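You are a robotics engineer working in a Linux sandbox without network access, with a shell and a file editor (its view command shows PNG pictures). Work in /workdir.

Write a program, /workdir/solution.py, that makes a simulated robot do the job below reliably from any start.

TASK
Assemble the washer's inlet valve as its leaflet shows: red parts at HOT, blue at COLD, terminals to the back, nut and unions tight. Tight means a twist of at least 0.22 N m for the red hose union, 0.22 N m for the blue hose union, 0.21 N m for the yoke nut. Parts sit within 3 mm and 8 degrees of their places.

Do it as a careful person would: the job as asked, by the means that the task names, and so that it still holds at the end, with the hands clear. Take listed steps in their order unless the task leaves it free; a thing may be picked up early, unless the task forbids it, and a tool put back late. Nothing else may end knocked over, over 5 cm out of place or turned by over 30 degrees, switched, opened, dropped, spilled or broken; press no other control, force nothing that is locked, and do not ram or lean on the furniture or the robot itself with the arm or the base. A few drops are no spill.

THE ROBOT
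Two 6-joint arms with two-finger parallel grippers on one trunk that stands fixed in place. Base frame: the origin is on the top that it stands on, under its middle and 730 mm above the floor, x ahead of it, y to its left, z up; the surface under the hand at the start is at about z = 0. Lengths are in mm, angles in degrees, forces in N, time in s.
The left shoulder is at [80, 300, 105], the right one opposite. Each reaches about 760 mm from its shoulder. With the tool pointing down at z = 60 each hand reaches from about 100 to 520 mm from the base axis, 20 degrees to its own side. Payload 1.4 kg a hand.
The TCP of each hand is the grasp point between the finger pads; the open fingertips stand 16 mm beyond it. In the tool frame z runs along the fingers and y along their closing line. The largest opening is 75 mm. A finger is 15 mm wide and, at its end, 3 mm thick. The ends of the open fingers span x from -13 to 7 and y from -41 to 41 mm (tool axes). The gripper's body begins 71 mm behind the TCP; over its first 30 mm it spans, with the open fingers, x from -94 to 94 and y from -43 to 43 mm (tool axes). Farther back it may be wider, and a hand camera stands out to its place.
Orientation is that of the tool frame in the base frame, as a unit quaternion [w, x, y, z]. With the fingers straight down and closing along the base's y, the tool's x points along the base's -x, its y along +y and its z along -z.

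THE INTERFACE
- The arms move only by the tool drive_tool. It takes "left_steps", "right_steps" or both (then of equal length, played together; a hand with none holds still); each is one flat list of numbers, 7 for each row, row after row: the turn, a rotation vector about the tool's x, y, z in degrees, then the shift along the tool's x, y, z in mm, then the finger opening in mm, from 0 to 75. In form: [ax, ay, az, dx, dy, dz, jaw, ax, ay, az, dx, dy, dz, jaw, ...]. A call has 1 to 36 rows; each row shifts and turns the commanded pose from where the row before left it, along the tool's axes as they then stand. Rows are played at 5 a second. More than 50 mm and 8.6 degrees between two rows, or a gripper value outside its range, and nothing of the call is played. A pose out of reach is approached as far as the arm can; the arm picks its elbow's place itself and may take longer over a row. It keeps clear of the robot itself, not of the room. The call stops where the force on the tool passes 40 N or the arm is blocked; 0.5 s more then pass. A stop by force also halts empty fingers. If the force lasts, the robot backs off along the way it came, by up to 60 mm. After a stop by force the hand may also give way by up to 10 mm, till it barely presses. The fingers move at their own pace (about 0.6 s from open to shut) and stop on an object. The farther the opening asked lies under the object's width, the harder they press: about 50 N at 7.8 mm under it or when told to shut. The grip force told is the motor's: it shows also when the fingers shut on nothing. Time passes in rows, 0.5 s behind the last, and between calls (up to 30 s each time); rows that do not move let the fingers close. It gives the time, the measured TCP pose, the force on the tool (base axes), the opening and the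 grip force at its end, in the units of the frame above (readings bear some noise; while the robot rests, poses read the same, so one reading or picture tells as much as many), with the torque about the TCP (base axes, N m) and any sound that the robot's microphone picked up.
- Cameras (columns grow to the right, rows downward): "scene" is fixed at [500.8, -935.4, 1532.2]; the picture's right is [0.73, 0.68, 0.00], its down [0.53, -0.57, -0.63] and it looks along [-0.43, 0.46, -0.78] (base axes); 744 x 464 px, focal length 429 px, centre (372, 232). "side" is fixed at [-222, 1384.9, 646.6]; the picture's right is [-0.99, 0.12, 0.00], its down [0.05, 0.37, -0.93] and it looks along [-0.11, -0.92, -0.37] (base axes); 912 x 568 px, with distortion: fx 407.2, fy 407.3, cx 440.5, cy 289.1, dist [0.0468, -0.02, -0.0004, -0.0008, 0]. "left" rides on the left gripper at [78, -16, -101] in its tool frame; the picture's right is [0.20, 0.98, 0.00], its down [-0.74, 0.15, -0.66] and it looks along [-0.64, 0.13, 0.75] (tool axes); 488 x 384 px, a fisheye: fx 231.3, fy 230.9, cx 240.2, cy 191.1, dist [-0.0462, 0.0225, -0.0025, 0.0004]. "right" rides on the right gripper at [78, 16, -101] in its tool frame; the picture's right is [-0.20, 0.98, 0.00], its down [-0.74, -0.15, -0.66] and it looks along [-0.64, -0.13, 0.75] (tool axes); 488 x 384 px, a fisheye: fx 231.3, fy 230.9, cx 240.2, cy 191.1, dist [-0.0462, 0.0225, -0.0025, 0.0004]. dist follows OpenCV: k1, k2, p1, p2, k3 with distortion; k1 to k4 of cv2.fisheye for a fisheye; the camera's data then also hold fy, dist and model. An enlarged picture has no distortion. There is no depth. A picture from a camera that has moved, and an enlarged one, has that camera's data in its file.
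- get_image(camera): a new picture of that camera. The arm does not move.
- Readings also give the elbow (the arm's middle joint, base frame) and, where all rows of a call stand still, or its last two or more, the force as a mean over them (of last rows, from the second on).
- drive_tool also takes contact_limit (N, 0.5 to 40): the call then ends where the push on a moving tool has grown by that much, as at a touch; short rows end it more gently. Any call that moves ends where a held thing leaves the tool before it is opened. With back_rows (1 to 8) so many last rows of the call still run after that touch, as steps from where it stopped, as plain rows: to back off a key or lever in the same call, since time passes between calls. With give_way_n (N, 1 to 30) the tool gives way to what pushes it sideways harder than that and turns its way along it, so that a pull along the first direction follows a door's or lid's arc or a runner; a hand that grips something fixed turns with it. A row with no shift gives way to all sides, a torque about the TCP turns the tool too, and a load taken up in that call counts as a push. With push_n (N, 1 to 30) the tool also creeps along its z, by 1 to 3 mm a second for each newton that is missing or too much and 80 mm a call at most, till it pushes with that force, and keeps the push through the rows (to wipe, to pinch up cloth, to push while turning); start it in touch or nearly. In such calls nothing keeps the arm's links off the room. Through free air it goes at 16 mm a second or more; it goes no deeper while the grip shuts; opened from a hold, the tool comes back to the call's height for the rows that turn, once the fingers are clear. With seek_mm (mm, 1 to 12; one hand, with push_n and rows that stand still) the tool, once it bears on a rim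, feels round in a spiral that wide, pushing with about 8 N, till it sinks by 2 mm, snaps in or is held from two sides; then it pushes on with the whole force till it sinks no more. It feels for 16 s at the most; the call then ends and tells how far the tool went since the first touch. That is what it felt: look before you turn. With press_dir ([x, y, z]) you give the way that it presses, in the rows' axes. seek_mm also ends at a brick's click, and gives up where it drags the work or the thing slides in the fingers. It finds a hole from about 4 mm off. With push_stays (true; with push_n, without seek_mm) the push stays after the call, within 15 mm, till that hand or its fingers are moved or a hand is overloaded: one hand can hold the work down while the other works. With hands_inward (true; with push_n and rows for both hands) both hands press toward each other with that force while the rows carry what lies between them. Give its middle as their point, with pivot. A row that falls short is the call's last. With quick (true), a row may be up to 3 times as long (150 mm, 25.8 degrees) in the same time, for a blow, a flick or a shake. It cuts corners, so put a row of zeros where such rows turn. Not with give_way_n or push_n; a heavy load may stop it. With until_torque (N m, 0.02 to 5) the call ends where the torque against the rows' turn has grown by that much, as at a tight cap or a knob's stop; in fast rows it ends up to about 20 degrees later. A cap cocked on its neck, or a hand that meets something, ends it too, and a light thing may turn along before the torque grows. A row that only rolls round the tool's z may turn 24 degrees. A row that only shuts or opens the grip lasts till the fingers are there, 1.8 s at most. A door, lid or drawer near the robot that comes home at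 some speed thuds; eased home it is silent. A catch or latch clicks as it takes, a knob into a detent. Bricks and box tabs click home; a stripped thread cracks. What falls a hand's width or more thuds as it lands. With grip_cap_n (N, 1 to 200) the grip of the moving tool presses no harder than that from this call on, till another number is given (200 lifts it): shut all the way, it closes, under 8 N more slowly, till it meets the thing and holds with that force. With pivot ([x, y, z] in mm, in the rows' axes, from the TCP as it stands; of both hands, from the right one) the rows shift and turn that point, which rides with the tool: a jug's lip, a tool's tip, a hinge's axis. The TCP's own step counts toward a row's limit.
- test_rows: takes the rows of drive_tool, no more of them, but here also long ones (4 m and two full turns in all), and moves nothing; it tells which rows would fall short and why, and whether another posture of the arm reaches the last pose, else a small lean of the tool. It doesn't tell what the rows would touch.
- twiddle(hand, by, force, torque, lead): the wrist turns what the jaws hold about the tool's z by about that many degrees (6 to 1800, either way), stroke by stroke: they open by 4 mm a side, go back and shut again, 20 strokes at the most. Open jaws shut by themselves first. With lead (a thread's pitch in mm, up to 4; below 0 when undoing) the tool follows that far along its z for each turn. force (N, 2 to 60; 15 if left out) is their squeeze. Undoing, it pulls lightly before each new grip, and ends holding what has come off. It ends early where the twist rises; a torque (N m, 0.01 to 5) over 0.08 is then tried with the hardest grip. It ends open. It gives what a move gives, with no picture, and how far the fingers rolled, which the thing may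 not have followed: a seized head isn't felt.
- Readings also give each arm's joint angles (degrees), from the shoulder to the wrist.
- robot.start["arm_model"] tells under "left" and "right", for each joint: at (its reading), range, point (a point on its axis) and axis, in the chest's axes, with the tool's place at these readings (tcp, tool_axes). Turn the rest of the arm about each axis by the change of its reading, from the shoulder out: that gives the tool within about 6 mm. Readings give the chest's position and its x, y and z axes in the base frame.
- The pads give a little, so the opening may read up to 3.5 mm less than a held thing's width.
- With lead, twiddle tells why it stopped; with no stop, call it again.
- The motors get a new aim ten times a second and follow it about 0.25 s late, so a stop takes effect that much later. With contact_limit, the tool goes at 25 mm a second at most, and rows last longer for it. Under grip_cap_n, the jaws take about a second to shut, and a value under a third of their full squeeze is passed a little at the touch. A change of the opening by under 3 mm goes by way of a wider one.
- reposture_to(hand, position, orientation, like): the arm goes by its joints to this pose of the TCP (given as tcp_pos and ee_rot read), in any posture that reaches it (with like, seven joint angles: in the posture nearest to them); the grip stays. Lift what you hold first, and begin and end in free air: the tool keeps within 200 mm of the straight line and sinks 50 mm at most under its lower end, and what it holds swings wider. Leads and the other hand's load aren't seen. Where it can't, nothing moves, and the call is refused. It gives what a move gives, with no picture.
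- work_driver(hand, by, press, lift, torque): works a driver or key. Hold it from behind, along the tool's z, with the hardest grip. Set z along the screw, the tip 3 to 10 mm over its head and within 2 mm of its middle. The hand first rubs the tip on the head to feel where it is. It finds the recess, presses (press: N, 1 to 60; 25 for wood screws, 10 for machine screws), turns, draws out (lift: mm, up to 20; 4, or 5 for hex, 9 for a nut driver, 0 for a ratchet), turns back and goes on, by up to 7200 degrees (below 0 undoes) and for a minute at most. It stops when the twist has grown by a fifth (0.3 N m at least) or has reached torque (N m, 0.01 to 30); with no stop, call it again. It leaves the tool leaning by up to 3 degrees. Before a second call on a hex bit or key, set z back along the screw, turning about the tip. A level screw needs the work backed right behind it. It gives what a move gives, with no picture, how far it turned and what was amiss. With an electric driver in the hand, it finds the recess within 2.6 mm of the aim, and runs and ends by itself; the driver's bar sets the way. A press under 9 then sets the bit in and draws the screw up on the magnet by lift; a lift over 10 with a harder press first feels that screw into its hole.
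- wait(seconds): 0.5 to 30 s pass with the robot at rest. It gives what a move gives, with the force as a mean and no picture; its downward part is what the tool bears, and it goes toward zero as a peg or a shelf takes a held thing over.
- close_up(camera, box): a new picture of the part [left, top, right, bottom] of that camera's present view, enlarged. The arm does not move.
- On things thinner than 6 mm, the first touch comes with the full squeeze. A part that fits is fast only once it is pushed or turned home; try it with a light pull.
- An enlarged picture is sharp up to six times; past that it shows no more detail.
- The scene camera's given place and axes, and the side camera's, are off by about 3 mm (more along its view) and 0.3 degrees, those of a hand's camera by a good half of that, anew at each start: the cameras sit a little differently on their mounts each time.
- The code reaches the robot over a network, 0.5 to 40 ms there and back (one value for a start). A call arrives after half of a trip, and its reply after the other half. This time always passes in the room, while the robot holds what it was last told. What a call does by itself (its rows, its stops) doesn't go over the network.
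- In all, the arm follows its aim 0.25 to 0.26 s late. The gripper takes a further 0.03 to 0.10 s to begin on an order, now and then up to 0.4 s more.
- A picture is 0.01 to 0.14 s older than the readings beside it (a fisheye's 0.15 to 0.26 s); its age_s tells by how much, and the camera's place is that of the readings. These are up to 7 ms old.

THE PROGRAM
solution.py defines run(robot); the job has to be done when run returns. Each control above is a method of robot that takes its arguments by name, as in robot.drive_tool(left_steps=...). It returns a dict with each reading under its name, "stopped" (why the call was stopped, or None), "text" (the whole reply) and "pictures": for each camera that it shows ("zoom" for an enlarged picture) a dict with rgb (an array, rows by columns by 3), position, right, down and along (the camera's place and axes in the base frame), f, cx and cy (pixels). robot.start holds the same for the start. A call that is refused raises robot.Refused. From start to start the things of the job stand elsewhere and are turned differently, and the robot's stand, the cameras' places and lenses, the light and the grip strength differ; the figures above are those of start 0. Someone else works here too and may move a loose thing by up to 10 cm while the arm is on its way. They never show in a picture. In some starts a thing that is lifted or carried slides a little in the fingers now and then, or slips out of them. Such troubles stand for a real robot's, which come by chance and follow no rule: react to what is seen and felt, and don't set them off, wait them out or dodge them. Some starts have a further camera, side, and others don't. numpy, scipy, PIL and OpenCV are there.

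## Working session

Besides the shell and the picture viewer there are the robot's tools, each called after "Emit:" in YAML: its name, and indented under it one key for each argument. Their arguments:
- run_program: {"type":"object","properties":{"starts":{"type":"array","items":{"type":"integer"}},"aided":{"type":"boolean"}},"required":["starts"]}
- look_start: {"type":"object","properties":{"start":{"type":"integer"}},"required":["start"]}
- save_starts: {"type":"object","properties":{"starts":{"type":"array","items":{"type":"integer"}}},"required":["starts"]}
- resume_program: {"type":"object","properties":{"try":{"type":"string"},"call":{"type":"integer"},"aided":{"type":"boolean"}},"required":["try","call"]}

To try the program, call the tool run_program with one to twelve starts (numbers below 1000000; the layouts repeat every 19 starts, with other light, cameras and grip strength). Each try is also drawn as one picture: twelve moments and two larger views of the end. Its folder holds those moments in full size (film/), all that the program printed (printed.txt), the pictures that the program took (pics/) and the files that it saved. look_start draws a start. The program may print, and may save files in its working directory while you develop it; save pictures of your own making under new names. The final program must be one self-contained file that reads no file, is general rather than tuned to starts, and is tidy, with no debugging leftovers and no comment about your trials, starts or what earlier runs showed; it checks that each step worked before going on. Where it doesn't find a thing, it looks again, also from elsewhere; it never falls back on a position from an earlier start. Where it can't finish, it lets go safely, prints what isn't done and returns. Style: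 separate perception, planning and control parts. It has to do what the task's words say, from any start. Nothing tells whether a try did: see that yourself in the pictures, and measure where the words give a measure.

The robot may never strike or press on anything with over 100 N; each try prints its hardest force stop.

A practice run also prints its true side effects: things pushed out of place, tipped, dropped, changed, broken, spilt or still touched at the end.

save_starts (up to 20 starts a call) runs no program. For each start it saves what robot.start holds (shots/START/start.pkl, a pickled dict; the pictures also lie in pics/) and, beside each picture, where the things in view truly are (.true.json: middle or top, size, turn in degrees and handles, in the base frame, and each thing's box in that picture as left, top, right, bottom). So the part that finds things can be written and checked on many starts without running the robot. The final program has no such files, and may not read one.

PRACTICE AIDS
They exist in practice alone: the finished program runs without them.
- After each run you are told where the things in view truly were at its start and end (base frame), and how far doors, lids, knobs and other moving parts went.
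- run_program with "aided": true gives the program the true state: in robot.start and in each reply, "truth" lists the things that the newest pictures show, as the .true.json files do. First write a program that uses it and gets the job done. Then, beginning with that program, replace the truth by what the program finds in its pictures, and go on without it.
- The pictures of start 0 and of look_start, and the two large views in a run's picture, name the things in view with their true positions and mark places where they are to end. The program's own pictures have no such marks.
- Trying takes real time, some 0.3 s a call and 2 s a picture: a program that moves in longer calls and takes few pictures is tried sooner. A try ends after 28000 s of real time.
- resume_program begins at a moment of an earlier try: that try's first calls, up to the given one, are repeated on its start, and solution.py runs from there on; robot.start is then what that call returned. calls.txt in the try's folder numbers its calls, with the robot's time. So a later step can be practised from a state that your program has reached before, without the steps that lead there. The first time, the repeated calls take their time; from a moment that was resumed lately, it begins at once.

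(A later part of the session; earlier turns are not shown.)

```bash
cd /workdir; cat src/a_geometry* src/b_shapes* src/c_robot_model* src/d_catalogue*
```

```text
from collections import namedtuple
from copy import copy
from functools import lru_cache

import cv2
import numpy as np
from scipy.optimize import least_squares
from scipy.spatial.transform import Rotation

# =============================================================================
# Geometry: poses are 4 x 4 matrices, singly or in stacks; units are mm and degrees
# =============================================================================

UP = np.array([0.0, 0.0, 1.0])
DOWN = np.diag([-1.0, 1.0, -1.0])


def norm(v):
    return np.linalg.norm(v, axis=-1)


def unit(v):
    v = np.asarray(v, float)
    return v / np.maximum(norm(v), 1e-12)[..., None]


def sin(degrees):
    return np.sin(np.radians(degrees))


def cos(degrees):
    return np.cos(np.radians(degrees))


def arctan(y, x):
    return np.degrees(np.arctan2(y, x))


def wrap(degrees, period=360.0):
    return (degrees + period / 2) % period - period / 2


def heading(v):
    return arctan(v[..., 1], v[..., 0])


def angle_between(a, b):
    return arctan(norm(np.cross(a, b)), np.sum(a * b, -1))


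def rotation(vector):
    angle = norm(vector)[..., None, None]
    K = np.cross(np.eye(3), unit(vector)[..., None, :])
    return np.eye(3) + sin(angle) * K + (1 - cos(angle)) * K @ K


def rotation_vector(R):
    return Rotation.from_matrix(R.reshape(-1, 3, 3)).as_rotvec(degrees=True).reshape(R.shape[:-1])


def turn(axis, degrees):
    """The rotation about 'x', 'y' or 'z'."""
    return rotation(np.multiply.outer(degrees, np.eye(3)['xyz'.index(axis)]))


def swing(a, b):
    """The smallest rotation that takes direction a to direction b."""
    return rotation(unit(np.cross(a, b) + [1e-9, 0, 0]) * angle_between(a, b)[..., None])


def pose(position=(0, 0, 0), R=np.eye(3)):
    T = np.zeros(np.broadcast_shapes(np.shape(position)[:-1], np.shape(R)[:-2]) + (4, 4))
    T[..., :3, :3], T[..., :3, 3], T[..., 3, 3] = R, position, 1
    return T


def spin(degrees):
    return pose(R=turn('z', degrees))


def rotate(R, vector):
    return (R[..., :3, :3] @ np.asarray(vector, float)[..., None])[..., 0]


def inverse(T):
    R = T[..., :3, :3].swapaxes(-1, -2)
    return pose(-rotate(R, T[..., :3, 3]), R)


def apply(T, points):
    """Points of the frame T in the outer frame; for a stack of poses, one set of points each."""
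    shift = T[:3, 3] if T.ndim == 2 else T[..., None, :3, 3]
    return np.asarray(points, float) @ T[..., :3, :3].swapaxes(-1, -2) + shift


def shifted(T, shift):
    return pose(shift) @ T


def raised(T, height):
    return shifted(T, np.multiply.outer(height, UP))


def nudged(T, step):
    """T after a step (shift, rotation vector) along the outer axes, turned about its own origin."""
    return pose(T[..., :3, 3] + step[..., :3], rotation(step[..., 3:]) @ T[..., :3, :3])


def difference(A, B):
    """The step for nudged() that takes B to A."""
    turned = A[..., :3, :3] @ B[..., :3, :3].swapaxes(-1, -2)
    return np.concatenate([A[..., :3, 3] - B[..., :3, 3], rotation_vector(turned)], -1)


def upright(T):
    """T with its z axis set to the vertical."""
    return pose(T[..., :3, 3], swing(T[..., :3, 2], UP) @ T[..., :3, :3])


def tilt(T):
    return angle_between(T[..., :3, 2], UP)


def grid(*ranges):
    return [values.ravel() for values in np.meshgrid(*ranges)]


def hand_axes(yaw, lean, cant=0.0):
    """The tool pointing down, leant towards a heading and canted about that heading."""
    return turn('z', yaw) @ turn('y', -np.asarray(lean)) @ turn('x', cant) @ DOWN


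# =============================================================================
# Models: solids, and the edges that they show from an eye
# =============================================================================

class Solid:
    """A closed mesh through rings of points, each counter-clockwise, going up on its outside."""

    def __init__(self, rings, paint=None):
        self.rings, self.paint = np.asarray(rings, float), paint
        count, n = self.rings.shape[:2]
        i, j, ends = np.arange(n), (np.arange(n) + 1) % n, np.full(n, count * n)
        faces = [(ends, j, i), (ends + 1, ends - n + i, ends - n + j)]
        for k in range(0, (count - 1) * n, n):
            faces += [(k + i, k + j, k + n + j), (k + i, k + n + j, k + n + i)]
        faces = np.hstack(faces).T
        self.vertices = np.vstack([self.rings.reshape(-1, 3), self.rings[[0, -1]].mean(1)])
        self.corners = a, b, c = self.vertices[faces.T]
        self.normals = np.cross(b - a, c - a)
        self.middle = (self.vertices.min(0) + self.vertices.max(0)) / 2
        self.radius = norm(self.vertices - self.middle).max()
        sides = np.sort(np.stack([faces, np.roll(faces, 1, 1)], -1).reshape(-1, 2))
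        order = np.lexsort(sides.T)
        self.edges, self.edge_faces = sides[order[::2]], (order // 3).reshape(-1, 2)

    def facing(self, eye):
        return np.sum(self.normals * (eye - self.corners[0]), 1) > 0

    def silhouette(self, eye):
        front = self.facing(eye)[self.edge_faces]
        return self.vertices[self.edges[front[:, 0] != front[:, 1]]]

    def hides(self, eye, points, slack):
        hidden = np.zeros(len(points), bool)
        rays, length = unit(points - eye), norm(points - eye)
        near = np.flatnonzero(np.sum((self.middle - eye) ** 2) - (rays @ (self.middle - eye)) ** 2 < self.radius ** 2)
        if len(near):
            front = self.facing(eye)
            a, b, c = self.corners[:, front] - eye
            i, j = np.nonzero((rays[near] @ np.cross([b, c, a], [a, b, c]).swapaxes(1, 2) > 0).all(0))
            normals = self.normals[front][j]
            depth = np.sum(a[j] * normals, 1) / np.sum(rays[near[i]] * normals, 1)
            hidden[near[i[depth < length[near[i]] - slack]]] = True
        return hidden

    def surface(self, spacing):
        """Points spread evenly over the surface, and their normals."""
        area = np.cumsum(norm(self.normals)) / 2
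        index = np.arange(int(area[-1] / spacing ** 2) + 1) + 0.5
        face = np.searchsorted(area, index / len(index) * area[-1])
        u, v = np.sqrt(index * 0.7549 % 1)[:, None], (index * 0.5698 % 1)[:, None]
        a, b, c = self.corners[:, face]
        return a + u * (b - a) + u * v * (c - b), unit(self.normals[face])


def circle(radius, z, x=0.0, y=0.0, lobes=0.0):
    a = np.arange(0, 360, 10)
    radius = 1.0025 * radius + lobes * cos(6 * a)
    return np.column_stack([x + radius * cos(a), y + radius * sin(a), np.full(len(a), float(z))])


def rounded(half_x, half_y, corner, z, x=0.0, y=0.0):
    points = [(sx * (half_x - corner) + corner * cos(a), sy * (half_y - corner) + corner * sin(a), 0.0)
              for k, (sx, sy) in enumerate([(1, 1), (-1, 1), (-1, -1), (1, -1)])
              for a in 90 * k + np.linspace(0, 90, 6 if corner else 1)]
    return np.array(points) + [x, y, z]


def lathe(profile, paint=None, x=0.0, y=0.0):
    return Solid([circle(r, z, x, y) for r, z in profile], paint)


def box(xs, ys, zs, paint=None, corner=0.0):
    return Solid([rounded(np.ptp(xs) / 2, np.ptp(ys) / 2, corner, z, np.mean(xs), np.mean(ys)) for z in zs], paint)


def rod(start, end, radius):
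    T = pose(start, swing(UP, end - start))
    return Solid([apply(T, circle(radius, z)[::4]) for z in (-radius, norm(end - start) + radius)])


class Shape:
    """Solids, and closed lines on them that show as edges wherever they can be seen."""

    def __init__(self, solids, lines=()):
        self.solids, self.lines = solids, lines
        self.vertices = np.vstack([solid.vertices for solid in solids])
        self.middle = (self.vertices.min(0) + self.vertices.max(0)) / 2
        self.radius = norm(self.vertices - self.middle).max()

    def hides(self, eye, points, slack=0.8):
        return np.any([solid.hides(eye, points, slack) for solid in self.solids], 0)

    def edges(self, eye, spacing):
        """Points on the edges seen from the eye, their tangents, and the length each stands for."""
        segments = np.concatenate([solid.silhouette(eye) for solid in self.solids]
                                  + [np.stack([line, np.roll(line, -1, 0)], 1) for line in self.lines])
        _, first = np.unique(np.round(segments.sum(1) @ [1.0, 0.713, 0.377], 3), return_index=True)
        start, span = segments[first, 0], segments[first, 1] - segments[first, 0]
        length = norm(span)
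        count = np.maximum(np.round(length / spacing), 1).astype(int)
        owner = np.repeat(np.arange(len(start)), count)
        share = (np.arange(len(owner)) - np.repeat(np.cumsum(count) - count, count) + 0.5) / count[owner]
        points = start[owner] + share[:, None] * span[owner]
        seen = ~self.hides(eye, points) & (length[owner] > 1e-3)
        return points[seen], unit(span[owner][seen]), (length / count)[owner][seen]

    def cloud(self, spacing):
        return np.vstack([solid.surface(spacing)[0] for solid in self.solids])


def combined(placed):
    """One shape out of several (shape, pose) pairs."""
    return Shape([Solid(apply(T, solid.rings)) for shape, T in placed for solid in shape.solids],
                 [apply(T, line) for shape, T in placed for line in shape.lines])


# =============================================================================
# Models: the robot
# =============================================================================

SIDES = {'left': 1, 'right': -1}
SHOULDER_OUT, SHOULDER_Z, ELBOW_ZERO = 20.0, 105.0, 13.75
LINKS = np.array([264.0, 252.25, 74.0])
WRIST_TO_TCP = np.array([44.0, 0.0, 166.3])
JOINT_LIMITS = np.array([[-148, 148], [-88, 118], [28, 175], [-88, 88], [-88, 88], [-118, 118]])
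WIDE_OPEN = 75.0

# Cross-sections of a finger in the tool frame: z, its span in x, its span beyond half the opening.
FINGER = [(-48.0, (-70.8, 7.2), (3.0, 22.6)), (-38.4, (-53.3, 7.2), (2.5, 18.6)),
          (-11.4, (-28.5, 7.0), (0.66, 7.5)), (15.6, (-5.2, 6.8), (-0.06, 2.83))]
FINGERTIP, FINGERTIP_HALF_WIDTH = np.array([0.8, 0.0, 15.6]), 6.0
PALM = Shape([box((-76, -14), (-58, 58), (-72, -48)), box((-94, -2), (-46, 46), (-200, -68))])
CAMERAS = {side: Shape([box((56, 100), (-22 - 16 * side, 22 - 16 * side), (-125, -79)), box((0, 70), (-20, 20), (-150, -105))])
           for side in SIDES.values()}
STAND = Shape([lathe([(56, 0), (56, 250)])]
              + [solid for y in (300, -300) for solid in (box((24, 96), (y - 100, y + 100), (0, 4)),
                                                          lathe([(42, 0), (42, 60), (56, 60), (56, 150)], x=60, y=y))])


def arm_base(side):
    return np.array([60.0, 300.0 * side, 0.0])


def link_slopes(q):
    return np.cumsum(q[..., 1:4], -1) - [0, ELBOW_ZERO, 0]


def joint_points(side, q):
    """The shoulder, the elbow, the end of the forearm and the middle of the wrist."""
    slopes = link_slopes(q)
    links = np.stack([LINKS * sin(slopes), 0 * slopes, LINKS * cos(slopes)], -1)
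    points = np.cumsum(np.insert(links, 0, [SHOULDER_OUT, 0, SHOULDER_Z], -2), -2)
    return apply(pose(arm_base(side), turn('z', q[..., 0])), points)


def forward(side, q):
    R = turn('z', q[..., 0]) @ turn('y', link_slopes(q)[..., 2]) @ turn('x', q[..., 4]) @ turn('z', q[..., 5])
    return pose(joint_points(side, q)[..., 3, :] + R @ WRIST_TO_TCP, R)


def joints(side, T):
    """The joint angles for a tool pose; out of reach, the elbow comes out past its limit."""
    wrist = T[..., :3, 3] - rotate(T, WRIST_TO_TCP) - arm_base(side)
    swivel = heading(wrist)
    R = turn('z', -swivel) @ T[..., :3, :3]
    slope = arctan(R[..., 0, 2], R[..., 2, 2]) % 360
    out = norm(wrist[..., :2]) - SHOULDER_OUT - LINKS[2] * sin(slope)
    up = wrist[..., 2] - SHOULDER_Z - LINKS[2] * cos(slope)
    upper, fore = LINKS[:2]
    bend = np.degrees(np.arccos(np.clip((out ** 2 + up ** 2 - upper ** 2 - fore ** 2) / (2 * upper * fore), -1, 1)))
    shoulder = arctan(out, up) - arctan(fore * sin(bend), upper + fore * cos(bend))
    return np.stack([swivel, shoulder, bend + ELBOW_ZERO, slope - shoulder - bend - ELBOW_ZERO,
                     arctan(-R[..., 1, 2], norm(R[..., 1, :2])), arctan(R[..., 1, 0], R[..., 1, 1])], -1)


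def joint_room(q):
    """How far the joints are from the nearest limit."""
    return np.minimum(q - JOINT_LIMITS[:, 0], JOINT_LIMITS[:, 1] - q).min(-1)


def weight_torques(q):
    """Roughly what the arm's own weight puts on each joint, in N m."""
    slopes = link_slopes(q)
    levers = LINKS * sin(slopes) / 1000
    wrist = 10 * (levers[..., 2] + 0.056 * sin(slopes[..., 2]) * cos(q[..., 4]))
    elbow = wrist + 18 * levers[..., 1]
    sideways = 0.56 * cos(slopes[..., 2]) * sin(q[..., 4])
    return np.stack([0 * wrist, elbow + 28 * levers[..., 0], elbow, wrist, sideways, 0 * wrist], -1)


def links(side, q):
    points = joint_points(side, q)
    return Shape([rod(a, b, 40) for a, b in zip(points, points[1:])])


def fingers(opening, margin=0.0):
    return Shape([Solid([rounded(np.ptp(xs) / 2 + margin, np.ptp(ys) / 2 + margin, 0, z + margin,
                                 np.mean(xs), side * (opening / 2 + np.mean(ys))) for z, xs, ys in FINGER])
                  for side in (1, -1)])


# =============================================================================
# Models: the valve on its board, the parts, and the steps of the leaflet
# =============================================================================

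# The valve's frame lies in the middle of its top face: x to the back, y towards HOT.
VALVE_TOP, BOARD_TOP = 47.0, 12.0
SOCKET_X, SOCKET_Y, INLET_X, INLET_Y, INLET_TOP, STUD_TOP = 30.0, 40.0, -30.0, 45.0, 22.66, 60.7
HOT, COLD = 1, -1

VALVE = Shape(
    [box((-56, 56), (-77.9, 77.9), (-25.4, 0.1), corner=9.9), box((-74.2, 74.2), (-114.4, 114.4), (-27.45, -26.85)),
     lathe([(6.85, 0), (6.85, 37.6), (2.9, 37.6), (2.9, STUD_TOP)], x=SOCKET_X)]
    + [lathe([(12.37, 0.87), (12.37, 10.4), (13.19, 11.4), (13.19, 21.55), (12.07, INLET_TOP)], x=INLET_X, y=y)
       for y in (INLET_Y, -INLET_Y)],
    [line for side in (HOT, COLD) for line in (circle(13.73, 0, SOCKET_X, side * SOCKET_Y),
                                               circle(18, 0.87, INLET_X, side * INLET_Y),
                                               circle(9.65, INLET_TOP, INLET_X, side * INLET_Y))])
BOARD = Shape([box((-205, 125), (-440, 440), (-47, -35))]
              + [box((-159, -121), (y - 3.5, y + 3.5), (-35, -27)) for y in (55, 96)]
              + [lathe([(r, -35), (r, z)], x=x, y=side * y) for side in (1, -1)
                 for x, y, r, z in ((59, 250, 10.5, -27), (-37, 281, 13.5, -27), (-130, 193, 12.5, -27))])
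LEAFLET = Shape([Solid([rounded(150 - 0.3 * z, 213, 0, z - 40, 277 + 0.3 * z) for z in range(0, 300, 20)])])

# Where the fingers may take a part: a span along its axis, its width there, the headings of the
# tool and its greatest lean from the axis, and the squeeze in N.
Hold = namedtuple('Hold', 'low high width headings lean squeeze', defaults=((0,), 180, 30))


class Kind:
    """A kind of part; its frame lies in the middle of its foot. It looks alike after each period."""

    def __init__(self, name, solids, lines, holds, period=15):
        self.name, self.shape, self.period = name, Shape(solids, lines), period
        self.height, self.cloud = self.shape.vertices[:, 2].max(), self.shape.cloud(3)
        self.holds, grips = [], []
        for hold in holds:
            yaw, lean = grid(hold.headings, [lean for lean in range(-175, 181, 5) if abs(lean) <= hold.lean])
            slack = (hold.high - hold.low) / 2 - FINGERTIP_HALF_WIDTH * np.abs(sin(lean))
            z = (hold.low + hold.high) / 2 - slack * np.clip(2 * cos(lean), -1, 1)
            tips = rotate(turn('z', yaw), np.c_[3.5 * sin(lean), 0 * z, z])
            grips += list(pose(tips, hand_axes(yaw, lean)) @ pose(-FINGERTIP))
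            self.holds += [hold] * len(z)
        self.grips = np.array(grips)


DIAPHRAGM = Kind('diaphragm',
                 [lathe([(12.92, 0), (12.92, 7.4)], 'black'),
                  lathe([(8.25, 7.4), (8.25, 14.5), (7.75, 15), (5.32, 15), (5.32, 7.4)], 'white')],
                 [circle(8.25, 7.4), circle(8.25, 14.5), circle(5.32, 15), circle(5.32, 7.4)],
                 [Hold(8.6, 15, 16.5, lean=35), Hold(1, 12, 25.8)])
PLUNGER = Kind('plunger', [lathe([(4, 0), (5, 1), (5, 27), (4, 28)], 'steel')], [circle(5, 27), circle(4, 28)],
               [Hold(14, 27, 10)])
GUIDE = Kind('plunger guide',
             [lathe([(16.3, 0), (16.3, 4.1), (11.2, 4.1), (11.2, 36.8), (10.2, 38.8), (4.8, 38.8), (4.8, 44.4), (3.8, 47)], 'yellow')],
             [circle(16.3, 4.1), circle(10.2, 38.8), circle(3.8, 47)], [Hold(18, 36, 22.4)])
YOKE = Kind('coil yoke', [box((-12.9, 12.9), (-61.7, 61.7), (3.7, 4), 'steel')],
            [circle(5.45, 4, 0, 39.8), circle(5.45, 4, 0, -39.8), circle(3.4, 4)],
            [Hold(-3, 4, 26, (90,), 50)], period=180)
NUT = Kind('yoke nut',
           [Solid([circle(8, 0), circle(8, 6), circle(13.55, 6, lobes=0.75), circle(13.55, 15.4, lobes=0.75),
                   circle(11.9, 17.1, lobes=0.75)], 'black')],
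           [circle(5.55, 17.1, lobes=0.35), circle(3.2, 17.1)], [Hold(6, 16, 25.6)], period=60)
STRAINER = Kind('strainer',
                [lathe([(7.9, 0), (7.9, 31)], 'steel')]
                + [lathe([(8.53, z), (8.53, z + 1.4)], 'white') for z in (0.5, 10, 19.5, 29)],
                [circle(7.9, z) for z in (1.9, 11.4, 20.9, 31)], [Hold(18, 30, 17)])
WASHER = Kind('hose washer', [lathe([(8.7, 0), (12.5, 0), (12.5, 3), (12, 3.5), (8.7, 3.5), (8.7, 0.01)], 'orange')],
              [circle(8.7, 3.5), circle(8.7, 0.02)], [Hold(0.3, 3.5, 25, lean=20, squeeze=3)])
COILS, UNIONS = {}, {}
for _side, _colour in ((HOT, 'red'), (COLD, 'blue')):
    COILS[_side] = Kind(f'{_colour} coil',
                        [Solid([rounded(19 - d, 19 - d, 5 - d, z) for d, z in ((0.5, 0), (0, 0.5), (0, 33.2), (0.5, 33.7))], _colour),
                         box((19, 25.4), (-10.1, 10.1), (14, 26), 'black'), box((25.4, 34), (-8.5, 8.5), (19.5, 20.5))],
                        [circle(11.9, 33.7), rounded(18.8, 18.8, 5, 33.6)], [Hold(18, 30, 38, (0, 180))], period=360)
    UNIONS[_side] = Kind(f'{_colour} hose union',
                         [lathe([(18, 0), (18, 15.2), (16, 17.7)], _colour),
                          lathe([(13.75, 17.7), (13.75, 21.2), (6.1, 24.3), (7.3, 26.3), (7.3, 39), (6, 45.5)], 'brass')],
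                         [circle(13.75, 21.2), circle(4.45, 45.5), circle(14.2, 0)], [Hold(3, 15, 36)])
KINDS = [DIAPHRAGM, PLUNGER, GUIDE, YOKE, NUT, STRAINER, WASHER, *COILS.values(), *UNIONS.values()]

# A step: the part's seat on the valve, how far over the seat it first meets what it goes onto,
# the kind of that (None for the valve itself), and the twist that makes it tight.
Step = namedtuple('Step', 'kind seat entry onto twist drop', defaults=(None, 0.0, 0.0))
SOCKETS = {side: pose([SOCKET_X, side * SOCKET_Y, 0]) for side in (HOT, COLD)}
INLETS = {side: pose([INLET_X, side * INLET_Y, 0]) for side in (HOT, COLD)}
STEPS = [*(Step(DIAPHRAGM, raised(T, -7), 7) for T in SOCKETS.values()),
         *(Step(PLUNGER, raised(T, 0.4), 7.6, DIAPHRAGM) for T in SOCKETS.values()),
         *(Step(GUIDE, T, 28.4, PLUNGER) for T in SOCKETS.values()),
         *(Step(COILS[side], raised(T, 4), 42, GUIDE) for side, T in SOCKETS.items()),
         Step(YOKE, pose([SOCKET_X, 0, 38]), STUD_TOP - 38),
         Step(NUT, pose([SOCKET_X, 0, 42]), STUD_TOP - 42, twist=0.21),
         *(Step(STRAINER, raised(T, -9), INLET_TOP + 9, drop=16) for T in INLETS.values()),
         *(Step(WASHER, raised(T, INLET_TOP), 0) for T in INLETS.values()),
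         *(Step(UNIONS[side], raised(T, 10), INLET_TOP + 3.5 - 10, twist=0.22) for side, T in INLETS.items())]


class Thing:
    """A part that has been found; step is the one it was fitted in, if any."""

    def __init__(self, kind, T):
        self.kind, self.pose, self.step = kind, T, None

    @property
    def middle(self):
        return apply(self.pose, self.kind.shape.middle)


class Bench:
    """What is known to stand on the table."""

    def __init__(self, valve):
        self.valve, self.things = valve, []

    def fixtures(self):
        return [(STAND, np.eye(4)), (VALVE, self.valve), (BOARD, self.valve), (LEAFLET, self.valve)]

    def shapes(self, without=None):
        return self.fixtures() + [(thing.kind.shape, thing.pose) for thing in self.things if thing is not without]

    def assembly(self, without=None):
        """The valve with the parts on it, in its own frame."""
        return combined([(VALVE, np.eye(4))] + [(thing.kind.shape, inverse(self.valve) @ thing.pose)
                                                for thing in self.things if thing.step and thing is not without])

    def loose(self, kind):
        return [thing for thing in self.things if thing.kind is kind and thing.step is None]

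    def fitted(self, kind, seat):
        """The part of this kind that was fitted over or under a seat."""
        for thing in self.things:
            if thing.kind is kind and thing.step and norm((thing.step.seat - seat)[:2, 3]) < 1:
                return thing
```

```bash
cd /workdir; cat src/e_pictures* src/f_finding* src/g_calibration*
```

```text
# =============================================================================
# Perception: views, and fitting a shape to the edges in them
# =============================================================================

class Lens:
    """Projects between a camera's own frame and its pixels."""

    def __init__(self, data):
        self.f = np.array([data['f'], data.get('fy', data['f'])])
        self.fisheye = data.get('model') == 'fisheye'
        self.centre = np.array([data['cx'], data['cy']]) - (0.5 if self.fisheye else 0.2)
        self.k = np.asarray(data['dist'], float) if self.fisheye else None
        self.size = np.shape(data['rgb'])[1::-1]

    def _bent(self, theta):
        return theta * np.polyval(np.r_[self.k[::-1], 1.0], theta ** 2)

    def project(self, points):
        xy, z = points[..., :2], points[..., 2:]
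        if not self.fisheye:
            return self.centre + self.f * xy / np.maximum(z, 1e-3)
        return self.centre + self.f * unit(xy) * self._bent(np.arctan2(norm(xy)[..., None], z))

    def rays(self, pixels):
        xy = (np.asarray(pixels, float) - self.centre) / self.f
        if not self.fisheye:
            return unit(np.concatenate([xy, np.ones_like(xy[..., :1])], -1))
        theta = r = norm(xy)[..., None]
        for _ in range(8):
            theta = theta + r - self._bent(theta)
        return np.concatenate([unit(xy) * np.sin(theta), np.cos(theta)], -1)


def lab_colours(rgb):
    return cv2.cvtColor(rgb.astype(np.float32) / 255, cv2.COLOR_RGB2Lab)


def colour_gradients(lab, blur):
    """The x and y gradients of lightness and of the two colour channels."""
    smooth = np.dstack([cv2.GaussianBlur(lab[..., 0], (0, 0), blur),
                        cv2.GaussianBlur(lab[..., 1:], (0, 0), max(blur, 1.2))])
    return [cv2.Sobel(smooth, cv2.CV_32F, dx, 1 - dx, scale=0.125) for dx in (1, 0)]


def saturating(strength, half):
    return strength ** 2 / (strength ** 2 + half ** 2)


class View:
    """A picture, where its camera stood, and the (shape, pose) pairs that may block its sight."""

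    def __init__(self, data, camera, blockers):
        self.rgb, self.lens = np.asarray(data['rgb']), Lens(data)
        self.camera, self.blockers = camera, blockers
        rows, columns = np.indices(self.rgb.shape[:2])
        lit = np.hypot(columns - self.lens.centre[0], rows - self.lens.centre[1]) < 236
        self.valid = cv2.erode(np.uint8(lit | (not self.lens.fisheye)), np.ones((5, 5)), borderValue=0)
        self._gradients = {}

    @property
    def eye(self):
        return self.camera[:3, 3]

    def behind(self, blockers):
        view = copy(self)
        view.blockers = self.blockers + blockers
        return view

    def project(self, points):
        return self.lens.project(apply(inverse(self.camera), points))

    def rays(self, pixels):
        return rotate(self.camera, self.lens.rays(pixels))

    def on_level(self, pixels, z):
        rays = self.rays(pixels)
        return self.eye + rays * (z - self.eye[2]) / np.minimum(rays[..., 2:], -1e-3)

    def scale(self, point):
        """Pixels per mm at a point."""
        return self.lens.f[0] / norm(point - self.eye)

    def shows(self, points):
        pixels = np.clip(np.round(self.project(points)), 0, np.array(self.valid.shape[::-1]) - 1).astype(int)
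        seen = (self.valid[pixels[:, 1], pixels[:, 0]] > 0) & ((points - self.eye) @ self.camera[:3, 2] > 10)
        for shape, T in self.blockers:
            back = inverse(T)
            seen[seen] = ~shape.hides(apply(back, self.eye), apply(back, points[seen]))
        return seen

    def outline(self, shape, T, spacing):
        """The visible edges of a shape: points, their pixels, normals there, and lengths in pixels."""
        points, tangents, lengths = shape.edges(apply(inverse(T), self.eye), spacing)
        points, tangents = apply(T, points), rotate(T, tangents)
        seen = self.shows(points)
        pixels = self.project(points[seen])
        along = (self.project(points[seen] + 0.01 * tangents[seen]) - pixels) / 0.01
        return points[seen], pixels, unit(along) @ [[0, 1], [-1, 0]], norm(along) * lengths[seen]

    def edges_across(self, pixels, normals, reach):
        """Along each normal: where edges lie, and how clear each is, from 0 to 1."""
        blur = 0.7 if reach < 5 else 1.2
        if blur not in self._gradients:
            self._gradients[blur] = colour_gradients(lab_colours(self.rgb), blur)
        step = np.clip(reach / 10, 0.25, 1.0)
        offsets = np.arange(-2 * reach, 2 * reach + step, step)
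        x, y = np.float32(pixels.T[..., None] + offsets * normals.T[..., None])
        gx, gy = (cv2.remap(g, x, y, cv2.INTER_CUBIC) for g in self._gradients[blur])
        nx, ny = np.float32(normals.T[..., None, None])
        across = norm(gx * nx + gy * ny) * cv2.remap(self.valid, x, y, cv2.INTER_NEAREST)
        strength = np.maximum(across - norm(gy * nx - gx * ny), 0)[:, 1:-1]
        before, here, after = across[:, :-2], across[:, 1:-1], across[:, 2:]
        peak = (here > before) & (here >= after)
        places = offsets[1:-1] + peak * step * (before - after) / np.minimum(2 * (before + after - 2 * here), -1e-6)
        return places, peak * saturating(strength, 2.0)


class EdgeSearch:
    """The edges of one view that lie near a shape's outline, and how a step of the shape moves that."""

    def __init__(self, view, shape, T, reach):
        scale = view.scale(apply(T, shape.middle))
        self.reach = np.clip(reach * scale, 2.0, 24.0)
        self.points, pixels, normals, lengths = view.outline(shape, T, max(8 / scale, shape.radius / 40))
        self.weights = np.minimum(lengths / 8, 1)
        moved = view.project(self.points[:, None] + 0.01 * np.eye(3)) - pixels[:, None]
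        slopes = np.sum(moved * normals[:, None], 2) / 0.01
        self.jacobian = np.c_[slopes, np.radians(np.cross(self.points - T[:3, 3], slopes))]
        if len(pixels):
            self.places, self.clarity = view.edges_across(pixels, normals, self.reach)

    def pull(self, step, narrowing):
        """Where the edges draw each outline point after a step, how firmly, and how well it lies on one."""
        spread = max(self.reach * narrowing, 0.6)
        shares = self.clarity * np.exp(-0.5 * ((self.places - (self.jacobian @ step)[:, None]) / spread) ** 2)
        total = shares.sum(1)
        firmness = self.weights * total / (total + 0.15) / spread ** 2
        return (shares * self.places).sum(1) / (total + 1e-9), firmness, shares.max(1)


class Fit:
    """The pose at which a shape best lies on the edges in some views.

    doubt is the covariance of the guess; reaches tell how far edges are sought, pass by pass.
    score is the share of the outline that lies on edges; information is the inverse covariance.
    """

    def __init__(self, shape, guess, views, doubt, reaches=(2.0, 1.0, 0.5, 0.3), start=None):
        self.pose, self.score = guess if start is None else start, 0.0
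        self.information = prior = np.linalg.inv(doubt)
        for reach in reaches:
            searches = [EdgeSearch(view, shape, self.pose, reach) for view in views]
            searches = [search for search in searches if search.weights.sum() > 3]
            if not searches:
                self.score = 0.0
                return
            J, step = np.vstack([search.jacobian for search in searches]), np.zeros(6)
            held_back = prior @ difference(guess, self.pose)
            for narrowing in np.geomspace(1, 0.25, 7):
                targets, firmness, matches = np.hstack([search.pull(step, narrowing) for search in searches])
                self.information = (J.T * firmness) @ J + prior
                step = np.linalg.solve(self.information, (J.T * firmness) @ targets + held_back)
            self.pose = nudged(self.pose, step)
            self.score = np.average(matches, weights=np.hstack([search.weights for search in searches]))


def doubt(shift, angle, axes=np.eye(3)):
    """The covariance of a pose from its standard deviations along and about some axes."""
    basis = np.kron(np.eye(2), axes[:3, :3])
    return basis @ np.diag(np.r_[np.broadcast_to(shift, 3), np.broadcast_to(angle, 3)] ** 2.0) @ basis.T


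# =============================================================================
# Perception: finding things
# =============================================================================

def camera_mount(picture, read_tool, opening):
    """The camera's pose in the tool frame, set right by where it sees the fingers."""
    axes = Rotation.from_matrix(np.column_stack([picture[key] for key in ('right', 'down', 'along')])).as_matrix()
    told = inverse(read_tool) @ pose(picture['position'], axes)
    fit = Fit(fingers(opening), np.eye(4), [View(picture, told, [])], doubt(3, 0.1), (2.5, 1.5, 1, 0.7))
    return inverse(fit.pose) @ told if fit.score > 0.3 else told


def blobs(mask, least):
    count, _, stats, middles = cv2.connectedComponentsWithStats(np.uint8(mask))
    return middles[1:][stats[1:, cv2.CC_STAT_AREA] >= least]


def best_fit(shape, guess, views, covariance, reaches, tries, enough):
    """The best of several fits that start at different places within the doubt."""
    best, scatter = None, np.random.default_rng(0).multivariate_normal(np.zeros(6), covariance, tries)
    for number, step in enumerate(scatter):
        fit = Fit(shape, guess, views, covariance * 4, reaches, nudged(guess, step * (number > 0)))
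        best = fit if best is None or fit.score > best.score else best
        if best.score > enough:
            break
    return best


def find_valve(view):
    """Fits the valve wherever a red and a blue patch lie as far apart as the rings of its inlets."""
    r, g, b = np.moveaxis(cv2.GaussianBlur(view.rgb, (0, 0), 0.8) + 1.0, 2, 0)
    reds = view.on_level(blobs((r > 2.0 * g) & (r > 45), 15), VALVE_TOP)
    blues = view.on_level(blobs((b > 1.7 * r) & (b > 45), 15), VALVE_TOP)
    best = None
    for red in reds:
        for blue in blues[np.abs(norm(blues - red) - 2 * INLET_Y) < 25]:
            guess = pose((red + blue) / 2, turn('z', heading(red - blue) - 90)) @ pose([-INLET_X, 0, 0])
            fit = best_fit(VALVE, guess, [view], doubt((8, 8, 6), 3), (10, 6, 3, 1.5, 1), 20, 0.6)
            best = fit if best is None or fit.score > best.score else best
    return best if best is not None and best.score > 0.5 else None


# =============================================================================
# Perception: where the arms truly are, learnt from their sightings of the valve
# =============================================================================

class Calibration:
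    """The stand may lean; each arm has joint offsets, joint flex under its weight, and an offset of the tool."""

    USUAL = np.r_[np.zeros(6), 0, 0, 0, 0.5, 1.2, 0, -0.7, 0, 0, 0, 0, 0]
    SPREAD = np.r_[1, 1, 1.5, 2.5, 2.5, 2, 0.01, 0.1, 0.15, 0.5, 0.7, 0.01, 0.7, 0.7, 0.7, 0.3, 0.3, 0.3]

    def __init__(self):
        self.errors = {side: self.USUAL for side in SIDES.values()}
        self.stand, self.valve, self.sightings = np.eye(4), None, []

    def tool(self, side, q):
        """The tool's true pose at these joint readings."""
        errors = self.errors[side]
        return self.stand @ forward(side, q + errors[:6] + errors[6:12] * weight_torques(q)) @ nudged(np.eye(4), errors[12:])

    def readings(self, side, tool):
        """The joint readings at which the tool truly has this pose."""
        errors = self.errors[side]
        q = joints(side, inverse(self.stand) @ tool @ inverse(nudged(np.eye(4), errors[12:]))) - errors[:6]
        return q - errors[6:12] * weight_torques(q - errors[6:12] * weight_torques(q))

    def learn(self, side, q, fit):
        """Takes in a fit of the valve that was made with the present errors at these joint readings."""
        covariance = 2 * np.linalg.inv(fit.information) + doubt(0.35, 0.12)
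        weight = np.linalg.cholesky(np.linalg.inv(covariance)).T
        self.sightings.append((side, q, inverse(self.tool(side, q)) @ fit.pose, weight))
        sides, qs, seen, weights = map(np.array, zip(*self.sightings))

        def adopt(x):
            self.valve = pose([x[0], x[1], VALVE_TOP], turn('z', x[2]))
            self.stand = pose([0, 0, x[3]], rotation(np.r_[x[4:6], 0]))
            self.errors = dict(zip(SIDES.values(), x[6:].reshape(2, -1)))

        def residuals(x):
            adopt(x)
            out = [x[2:6] / [20, 3, 1, 1]]
            for side, errors in self.errors.items():
                mine = sides == side
                out.append((errors - self.USUAL) / self.SPREAD)
                if mine.any():
                    off = difference(self.tool(side, qs[mine]) @ seen[mine], self.valve)
                    off = (weights[mine] @ off[..., None])[..., 0]
                    out.append((off / (1 + (norm(off)[:, None] / 5) ** 2) ** 0.25).ravel())
            return np.concatenate(out)

        valve = fit.pose if self.valve is None else self.valve
        guess = np.concatenate([valve[:2, 3], [heading(valve[:3, 0]), self.stand[2, 3]],
                                rotation_vector(self.stand[:3, :3])[:2], *self.errors.values()])
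        adopt(least_squares(residuals, guess, method='lm', ftol=1e-4, x_scale=1.0).x)
```

```bash
cd /workdir; cat src/h_planning* src/i_transfers* src/j_arm*
```

```text
# =============================================================================
# Planning: free space
# =============================================================================

TALLEST_LOOSE = 62.0


class Relief:
    """The height of the highest thing over each square mm of the table, widened step by step."""

    ORIGIN, SIZE = np.array([-150, -750]), np.array([1000, 1500])
    MARGINS = (0, 1, 2, 3, 5, 8, 12, 18)

    def __init__(self, things):
        heights = np.zeros(self.SIZE, np.uint8)
        slices = [apply(T, np.vstack(pair)) for shape, T in things for solid in shape.solids
                  for pair in zip(solid.rings, solid.rings[1:])]
        for points in sorted(slices, key=lambda points: points[:, 2].max()):
            outline = cv2.convexHull(np.int32(np.round((points[:, :2] - self.ORIGIN)[:, ::-1] * 16)))
            cv2.fillConvexPoly(heights, outline, int(np.clip(np.round(points[:, 2].max()), 0, 255)), shift=4)
        self.levels = {}
        for margin in range(self.MARGINS[-1] + 1):
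            if margin in self.MARGINS:
                self.levels[margin] = heights
            heights = cv2.dilate(heights, cv2.getStructuringElement((cv2.MORPH_RECT, cv2.MORPH_CROSS)[margin % 2], (3, 3)))

    def cells(self, points):
        cells = np.clip(np.round(points[..., :2] - self.ORIGIN), 0, self.SIZE - 1).astype(int)
        return cells[..., 0], cells[..., 1]

    def clearance(self, poses, cloud, headroom=np.inf):
        """The widest margin that a cloud keeps at each pose, or -1; downwards, headroom is enough."""
        points = apply(poses, cloud)
        (x, y), z = self.cells(points), points[..., 2]
        result, owner = np.full(len(poses), -1.0), np.indices(z.shape)[0]
        for margin in self.MARGINS[::-1]:
            tight = z < self.levels[margin][x, y] + min(margin, headroom)
            x, y, z, owner = x[tight], y[tight], z[tight], owner[tight]
            result[(result < 0) & (np.bincount(owner, minlength=len(poses)) == 0)] = margin
        return result


@lru_cache(maxsize=None)
def hand_clouds(side, opening):
    """Points on the fingers, and on the rest of the hand with its camera."""
    tips = fingers(opening)
    near, far = tips.cloud(2.5), tips.cloud(6)
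    return (np.vstack([tips.vertices, near[near[:, 2] > 2], far]),
            np.vstack([PALM.vertices, PALM.cloud(12), CAMERAS[side].vertices, CAMERAS[side].cloud(10)]))


def hand_clearance(relief, side, tools, opening, headroom=np.inf):
    tips, body = hand_clouds(side, round(opening))
    return np.minimum(relief.clearance(tools, tips, headroom), 1.5 * relief.clearance(tools, body) - 4)


def between(a, b, count):
    return a + np.linspace(0, 1, count + 1)[1:, None] * (b - a)


def plan_route(arm, goal, relief):
    """Joint readings to pass through on the way to a goal, over all loose parts but no higher than needed; or None."""
    best, least = None, np.inf
    ends = np.array([arm.q, goal])
    tools = arm.tool_at(ends)
    load = np.vstack([fingers(arm.jaw).vertices, arm.load_cloud()])
    lowest = apply(tools, load)[..., 2].min(1)
    for height in (0, *(TALLEST_LOOSE + np.array([8, 25, 45, 70, 100, 140]))):
        lifts = np.maximum(height - lowest, 0)
        above = np.clip(arm.readings_for(raised(tools, lifts)), JOINT_LIMITS[:, 0] + 2, JOINT_LIMITS[:, 1] - 2)
        stops = [ends[0], *above[lifts > 1], ends[1]]
        path = arm.tool_at(np.vstack([between(a, b, int(np.abs(b - a).max() / 1.5) + 3) for a, b in zip(stops, stops[1:])]))
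        room = np.minimum(hand_clearance(relief, arm.side, path, arm.jaw), relief.clearance(path, load))
        under_way = norm(path[:, None, :2, 3] - tools[:, :2, 3]).min(1) > 20
        room[under_way & ((room < 3) | (apply(path, load)[..., 2].min(1) < TALLEST_LOOSE))] = -1
        cost = norm(np.diff(path[:, :3, 3], axis=0)) @ (1 + np.maximum(18 - room[1:], 0) ** 2 / 10)
        if room.min() >= min(room[0], 0) and room[under_way].min(initial=0) >= 0 and cost < least:
            best, least = stops[1:], cost
    return best


def lookouts(arm, point, distances, rolls, leans, cants=(0,)):
    """Tool poses whose camera has a point in the free part of its picture."""
    distance, roll, lean, cant = grid(distances, rolls, leans, cants)
    R = hand_axes(heading(point - arm_base(arm.side)) + roll, lean, cant)
    sight = arm.mount[:3, 3] + np.outer(distance, unit([-0.45, 0.1 * arm.side, 0.9]))
    return pose(point - rotate(R, sight), R)


def usable(arm, tools, relief, margin=12):
    """Which tool poses are within reach and clear of everything."""
    good = (joint_room(arm.readings_for(tools)) > 3) & (tools[:, 2, 3] > TALLEST_LOOSE + 35)
    if good.any():
        good[good] = hand_clearance(relief, arm.side, tools[good], arm.jaw) >= margin
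    return good


def watch_post(arm, valve, relief):
    """A tool pose from which an arm sees the seats from its own side and leaves the valve to the other."""
    distance, bearing, rise, yaw, lean, cant = grid([300, 340, 380, 420], [50, 60], [30, 38], range(-10, 60, 10),
                                                    [0, 15, 30], [-20, 0, 20])
    eyes = apply(valve, distance[:, None] * np.c_[-cos(bearing) * cos(rise), arm.side * sin(bearing) * cos(rise), sin(rise)])
    R = hand_axes(heading(valve[:3, 0]) - arm.side * yaw, lean, cant)
    tools = pose(eyes - rotate(R, arm.mount[:3, 3]), R)
    seats = apply(valve, np.column_stack(grid([-55, 55], [-70, 0, 70], [0, 70])))
    hand = apply(inverse(valve) @ tools, np.vstack([PALM.vertices, fingers(arm.jaw).vertices]))
    apart = (arm.side * hand[..., 1]).min(1)
    good = usable(arm, tools, relief, 18) & arm.sees(tools, seats) & (apart > 175)
    cost = distance - 0.5 * np.minimum(apart, 220) + 0.3 * np.abs(cant) - bearing + rise
    return tools[np.argmin(np.where(good, cost, np.inf))] if good.any() else None


# =============================================================================
# Planning: which arm takes a part how, and where to
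# =============================================================================

JAW_PLAY = 7.0
SPINS = np.arange(0, 360, 15)

# The tool's pose in the part's frame, and where the part is to go: onto its seat, or onto the board.
Transfer = namedtuple('Transfer', 'arm hold grip goal final')


def backed_off(tools, distance):
    """Tool poses drawn up along the planes of their finger pads."""
    closing = tools[..., :3, 1]
    return shifted(tools, distance * unit(UP - closing * closing[..., 2:]))


def efforts(arm, kind, T, spins, relief, lift):
    """For each grip and each spin of a part at a pose: how awkward it is to hold it there and to rise from there."""
    tools = T @ spin(spins) @ kind.grips[:, None]
    lean = 180 - tilt(tools)
    good = (lean < 48) & (np.abs(tools[..., 2, 1]) < sin(30))
    room, clearance = np.zeros(good.shape), np.zeros(good.shape)
    room[good] = joint_room(arm.readings_for(np.array([tools[good], backed_off(tools[good], lift)]))).min(0)
    for hold in set(kind.holds):
        chosen = (room > 2) & np.array([other is hold for other in kind.holds])[:, None]
        if chosen.any():
            clearance[chosen] = hand_clearance(relief, arm.side, tools[chosen], hold.width + JAW_PLAY, headroom=-0.5)
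    with np.errstate(divide='ignore'):
        return 20 / np.maximum(room - 2, 0) + 6 / np.maximum(clearance - 0.5, 0) + (lean / 20) ** 2


def best_spin(arm, kind, T, spins, relief, lift):
    """For each grip, the least effort among some spins, and the spin that gives it."""
    costs = efforts(arm, kind, T, spins, relief, lift)
    return costs.min(1), spins[costs.argmin(1)]


def free_spots(bench, relief, count):
    """Poses on bare board that both arms reach, with the most room around them."""
    x, y = grid(np.arange(-190, 0, 6.0), np.arange(-260, 261, 6.0))
    points = apply(bench.valve, np.c_[x, y, np.full(len(x), BOARD_TOP - VALVE_TOP)])
    bare = np.uint8(relief.levels[0] == BOARD_TOP)
    room = cv2.distanceTransform(bare, cv2.DIST_L2, 3)[relief.cells(points)]
    reach = np.max([norm(points - arm_base(side)) for side in SIDES.values()], 0)
    merit, spots = np.minimum(room, 45) - 0.1 * np.maximum(reach - 400, 0), []
    for _ in range(count):
        spots.append(points[np.argmax(merit)])
        merit[norm(points - spots[-1]) < 50] = -np.inf
    return pose(np.array(spots))


def plan_transfer(arms, bench, part, step, relief):
    """The easiest way to a part's seat, or else to a spot on the board from which there is one."""
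    kind, seat = part.kind, raised(bench.valve @ step.seat, step.drop)
    alike = SPINS[SPINS % kind.period == 0]
    picks = {arm: best_spin(arm, kind, part.pose, alike, relief, 40) for arm in arms}
    seatings = {arm: best_spin(arm, kind, seat, SPINS if step.twist else alike, relief, step.entry - step.drop + 8) for arm in arms}
    options = []

    def offer(arm, costs, goals, final):
        i = np.argmin(costs)
        picked = spin(picks[arm][1][i])
        options.append((costs[i], Transfer(arm, kind.holds[i], picked @ kind.grips[i], goals[i] @ inverse(picked), final)))

    for arm in arms:
        offer(arm, picks[arm][0] + seatings[arm][0], seat @ spin(seatings[arm][1]), True)
    if min(cost for cost, _ in options) > 10:
        for spot in free_spots(bench, relief, 2):
            stays = {arm: efforts(arm, kind, spot, SPINS, relief, 40) for arm in arms}
            onward = np.min([stays[arm] + seatings[arm][0][:, None] for arm in arms], (0, 1))
            onward = np.tile(onward.reshape(len(alike), -1).min(0), len(alike))
            for arm in arms:
                costs = picks[arm][0][:, None] + stays[arm] + onward + 4
                offer(arm, costs.min(1), spot @ spin(SPINS[costs.argmin(1)]), False)
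    cost, transfer = min(options, key=lambda option: option[0])
    return transfer if np.isfinite(cost) else None


# =============================================================================
# Control: one arm with its gripper and camera
# =============================================================================

class Trouble(Exception):
    """A step did not come off."""


class Arm:
    def __init__(self, robot, name, calibration):
        self.robot, self.name, self.side, self.calibration = robot, name, SIDES[name], calibration
        self.reading, self.jaw, self.load = robot.start, WIDE_OPEN, None
        picture = robot.start['pictures'][name]
        self.first_picture, self.lens = picture, Lens(picture)
        self.mount = camera_mount(picture, self.read_pose, self.opening)
        self.correction = np.eye(4)

    def read(self, what):
        return np.asarray(self.reading[f'{self.name}_{what}'], float)

    @property
    def read_pose(self):
        return pose(self.read('tcp_pos'), Rotation.from_quat(np.roll(self.read('ee_rot'), -1)).as_matrix())

    @property
    def q(self):
        return joints(self.side, self.read_pose)

    @property
    def tool(self):
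        return self.tool_at(self.q)

    @property
    def opening(self):
        return float(self.read('gripper_width'))

    def tool_at(self, q):
        return self.correction @ self.calibration.tool(self.side, q)

    def readings_for(self, tool):
        return self.calibration.readings(self.side, inverse(self.correction) @ tool)

    def load_cloud(self):
        """Points on the part in the hand, in the tool frame."""
        return np.zeros((0, 3)) if self.load is None else apply(self.load_pose, self.load.kind.cloud)

    def hand(self):
        return [(fingers(self.opening, margin=0.5), self.tool), (PALM, self.tool)]

    def body(self):
        return self.hand() + [(CAMERAS[self.side], self.tool), (links(self.side, self.q), np.eye(4))]

    def sees(self, tools, points):
        """From which tool poses all the points are in the picture, clear of the fingers."""
        view = View(self.first_picture, self.mount, [(fingers(self.jaw, margin=2), np.eye(4)), (PALM, np.eye(4))])
        return view.shows(apply(inverse(tools), points).reshape(-1, 3)).reshape(len(tools), -1).all(1)

    def picture(self):
        return View(self.robot.get_image(camera=self.name)['pictures'][self.name], self.tool @ self.mount, self.hand())

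    def close_up(self, point, width):
        """An enlarged view that spans about this many mm around a point."""
        camera = self.tool @ self.mount
        local = apply(inverse(camera), point)
        half = np.clip(self.lens.f[0] * np.arctan(width / 2 / norm(local)), 41, 150)
        middle = np.clip(self.lens.project(local), half, np.array(self.lens.size) - half)
        reply = self.robot.close_up(camera=self.name, box=[int(v) for v in (*(middle - half), *(middle + half))])
        return View(reply['pictures']['zoom'], camera, self.hand())

    def play(self, path, **options):
        """Plays one row for each set of joint readings in the path. Tells what stopped it, if anything."""
        poses = forward(self.side, np.vstack([self.q, path]))
        steps = inverse(poses[:-1]) @ poses[1:]
        rows = np.c_[rotation_vector(steps[:, :3, :3]), steps[:, :3, 3], np.full(len(steps), self.jaw)].round(4)
        for first in range(0, len(rows), 36):
            steps = {f'{self.name}_steps': rows[first:first + 36].ravel().tolist()}
            self.reading = self.robot.drive_tool(**steps, **options)
            if self.reading['stopped']:
                return self.reading['stopped']
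        return None

    def rows_along(self, way, stride):
        """Joint readings along way(shares), no farther apart than the stride and a row's turn allow."""
        poses = forward(self.side, way(np.linspace(0, 1, 17)))
        steps = difference(poses[1:], poses[:-1])
        count = int(16 * max(norm(steps[:, :3]).max() / stride, norm(steps[:, 3:]).max() / 8)) + 1
        return way(np.linspace(0, 1, count + 1)[1:])

    def travel(self, stops, stride=45):
        path, here = [], self.q
        for stop in stops:
            path += [*self.rows_along(lambda shares: here + np.outer(shares, stop - here), stride), stop]
            here = stop
        return self.play(path)

    def line(self, goal, stride=20, rest=1, **options):
        """Moves the tool straight to a pose."""
        start = self.tool
        step = difference(goal, start)
        path = self.rows_along(lambda shares: self.readings_for(nudged(start, np.outer(shares, step))), stride)
        if joint_room(path).min() < min(joint_room(self.q), 0) - 0.5:
            raise Trouble('a move is out of reach')
        return self.play([*path] + [path[-1]] * rest, **options)

    def set_jaw(self, opening, rows=1, **options):
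        self.jaw = opening
        return self.play([self.q] * rows, **options)



    def go(self, tool, relief):
        """Takes the tool to a pose by a way that is clear of everything."""
        stops = plan_route(self, self.readings_for(tool), relief)
        if stops is None:
            raise Trouble('there is no clear way')
        if self.travel(stops):
            raise Trouble('a move was stopped')

    def settle(self, goal, within=0.35, tries=5):
        """Repeats a short move until the readings show the tool close to a pose."""
        for _ in range(tries):
            off = difference(goal, self.tool)
            if norm(off[:3] * [1, 1, 0.6]) < within and norm(off[3:]) < 1:
                return
            self.line(goal)
```

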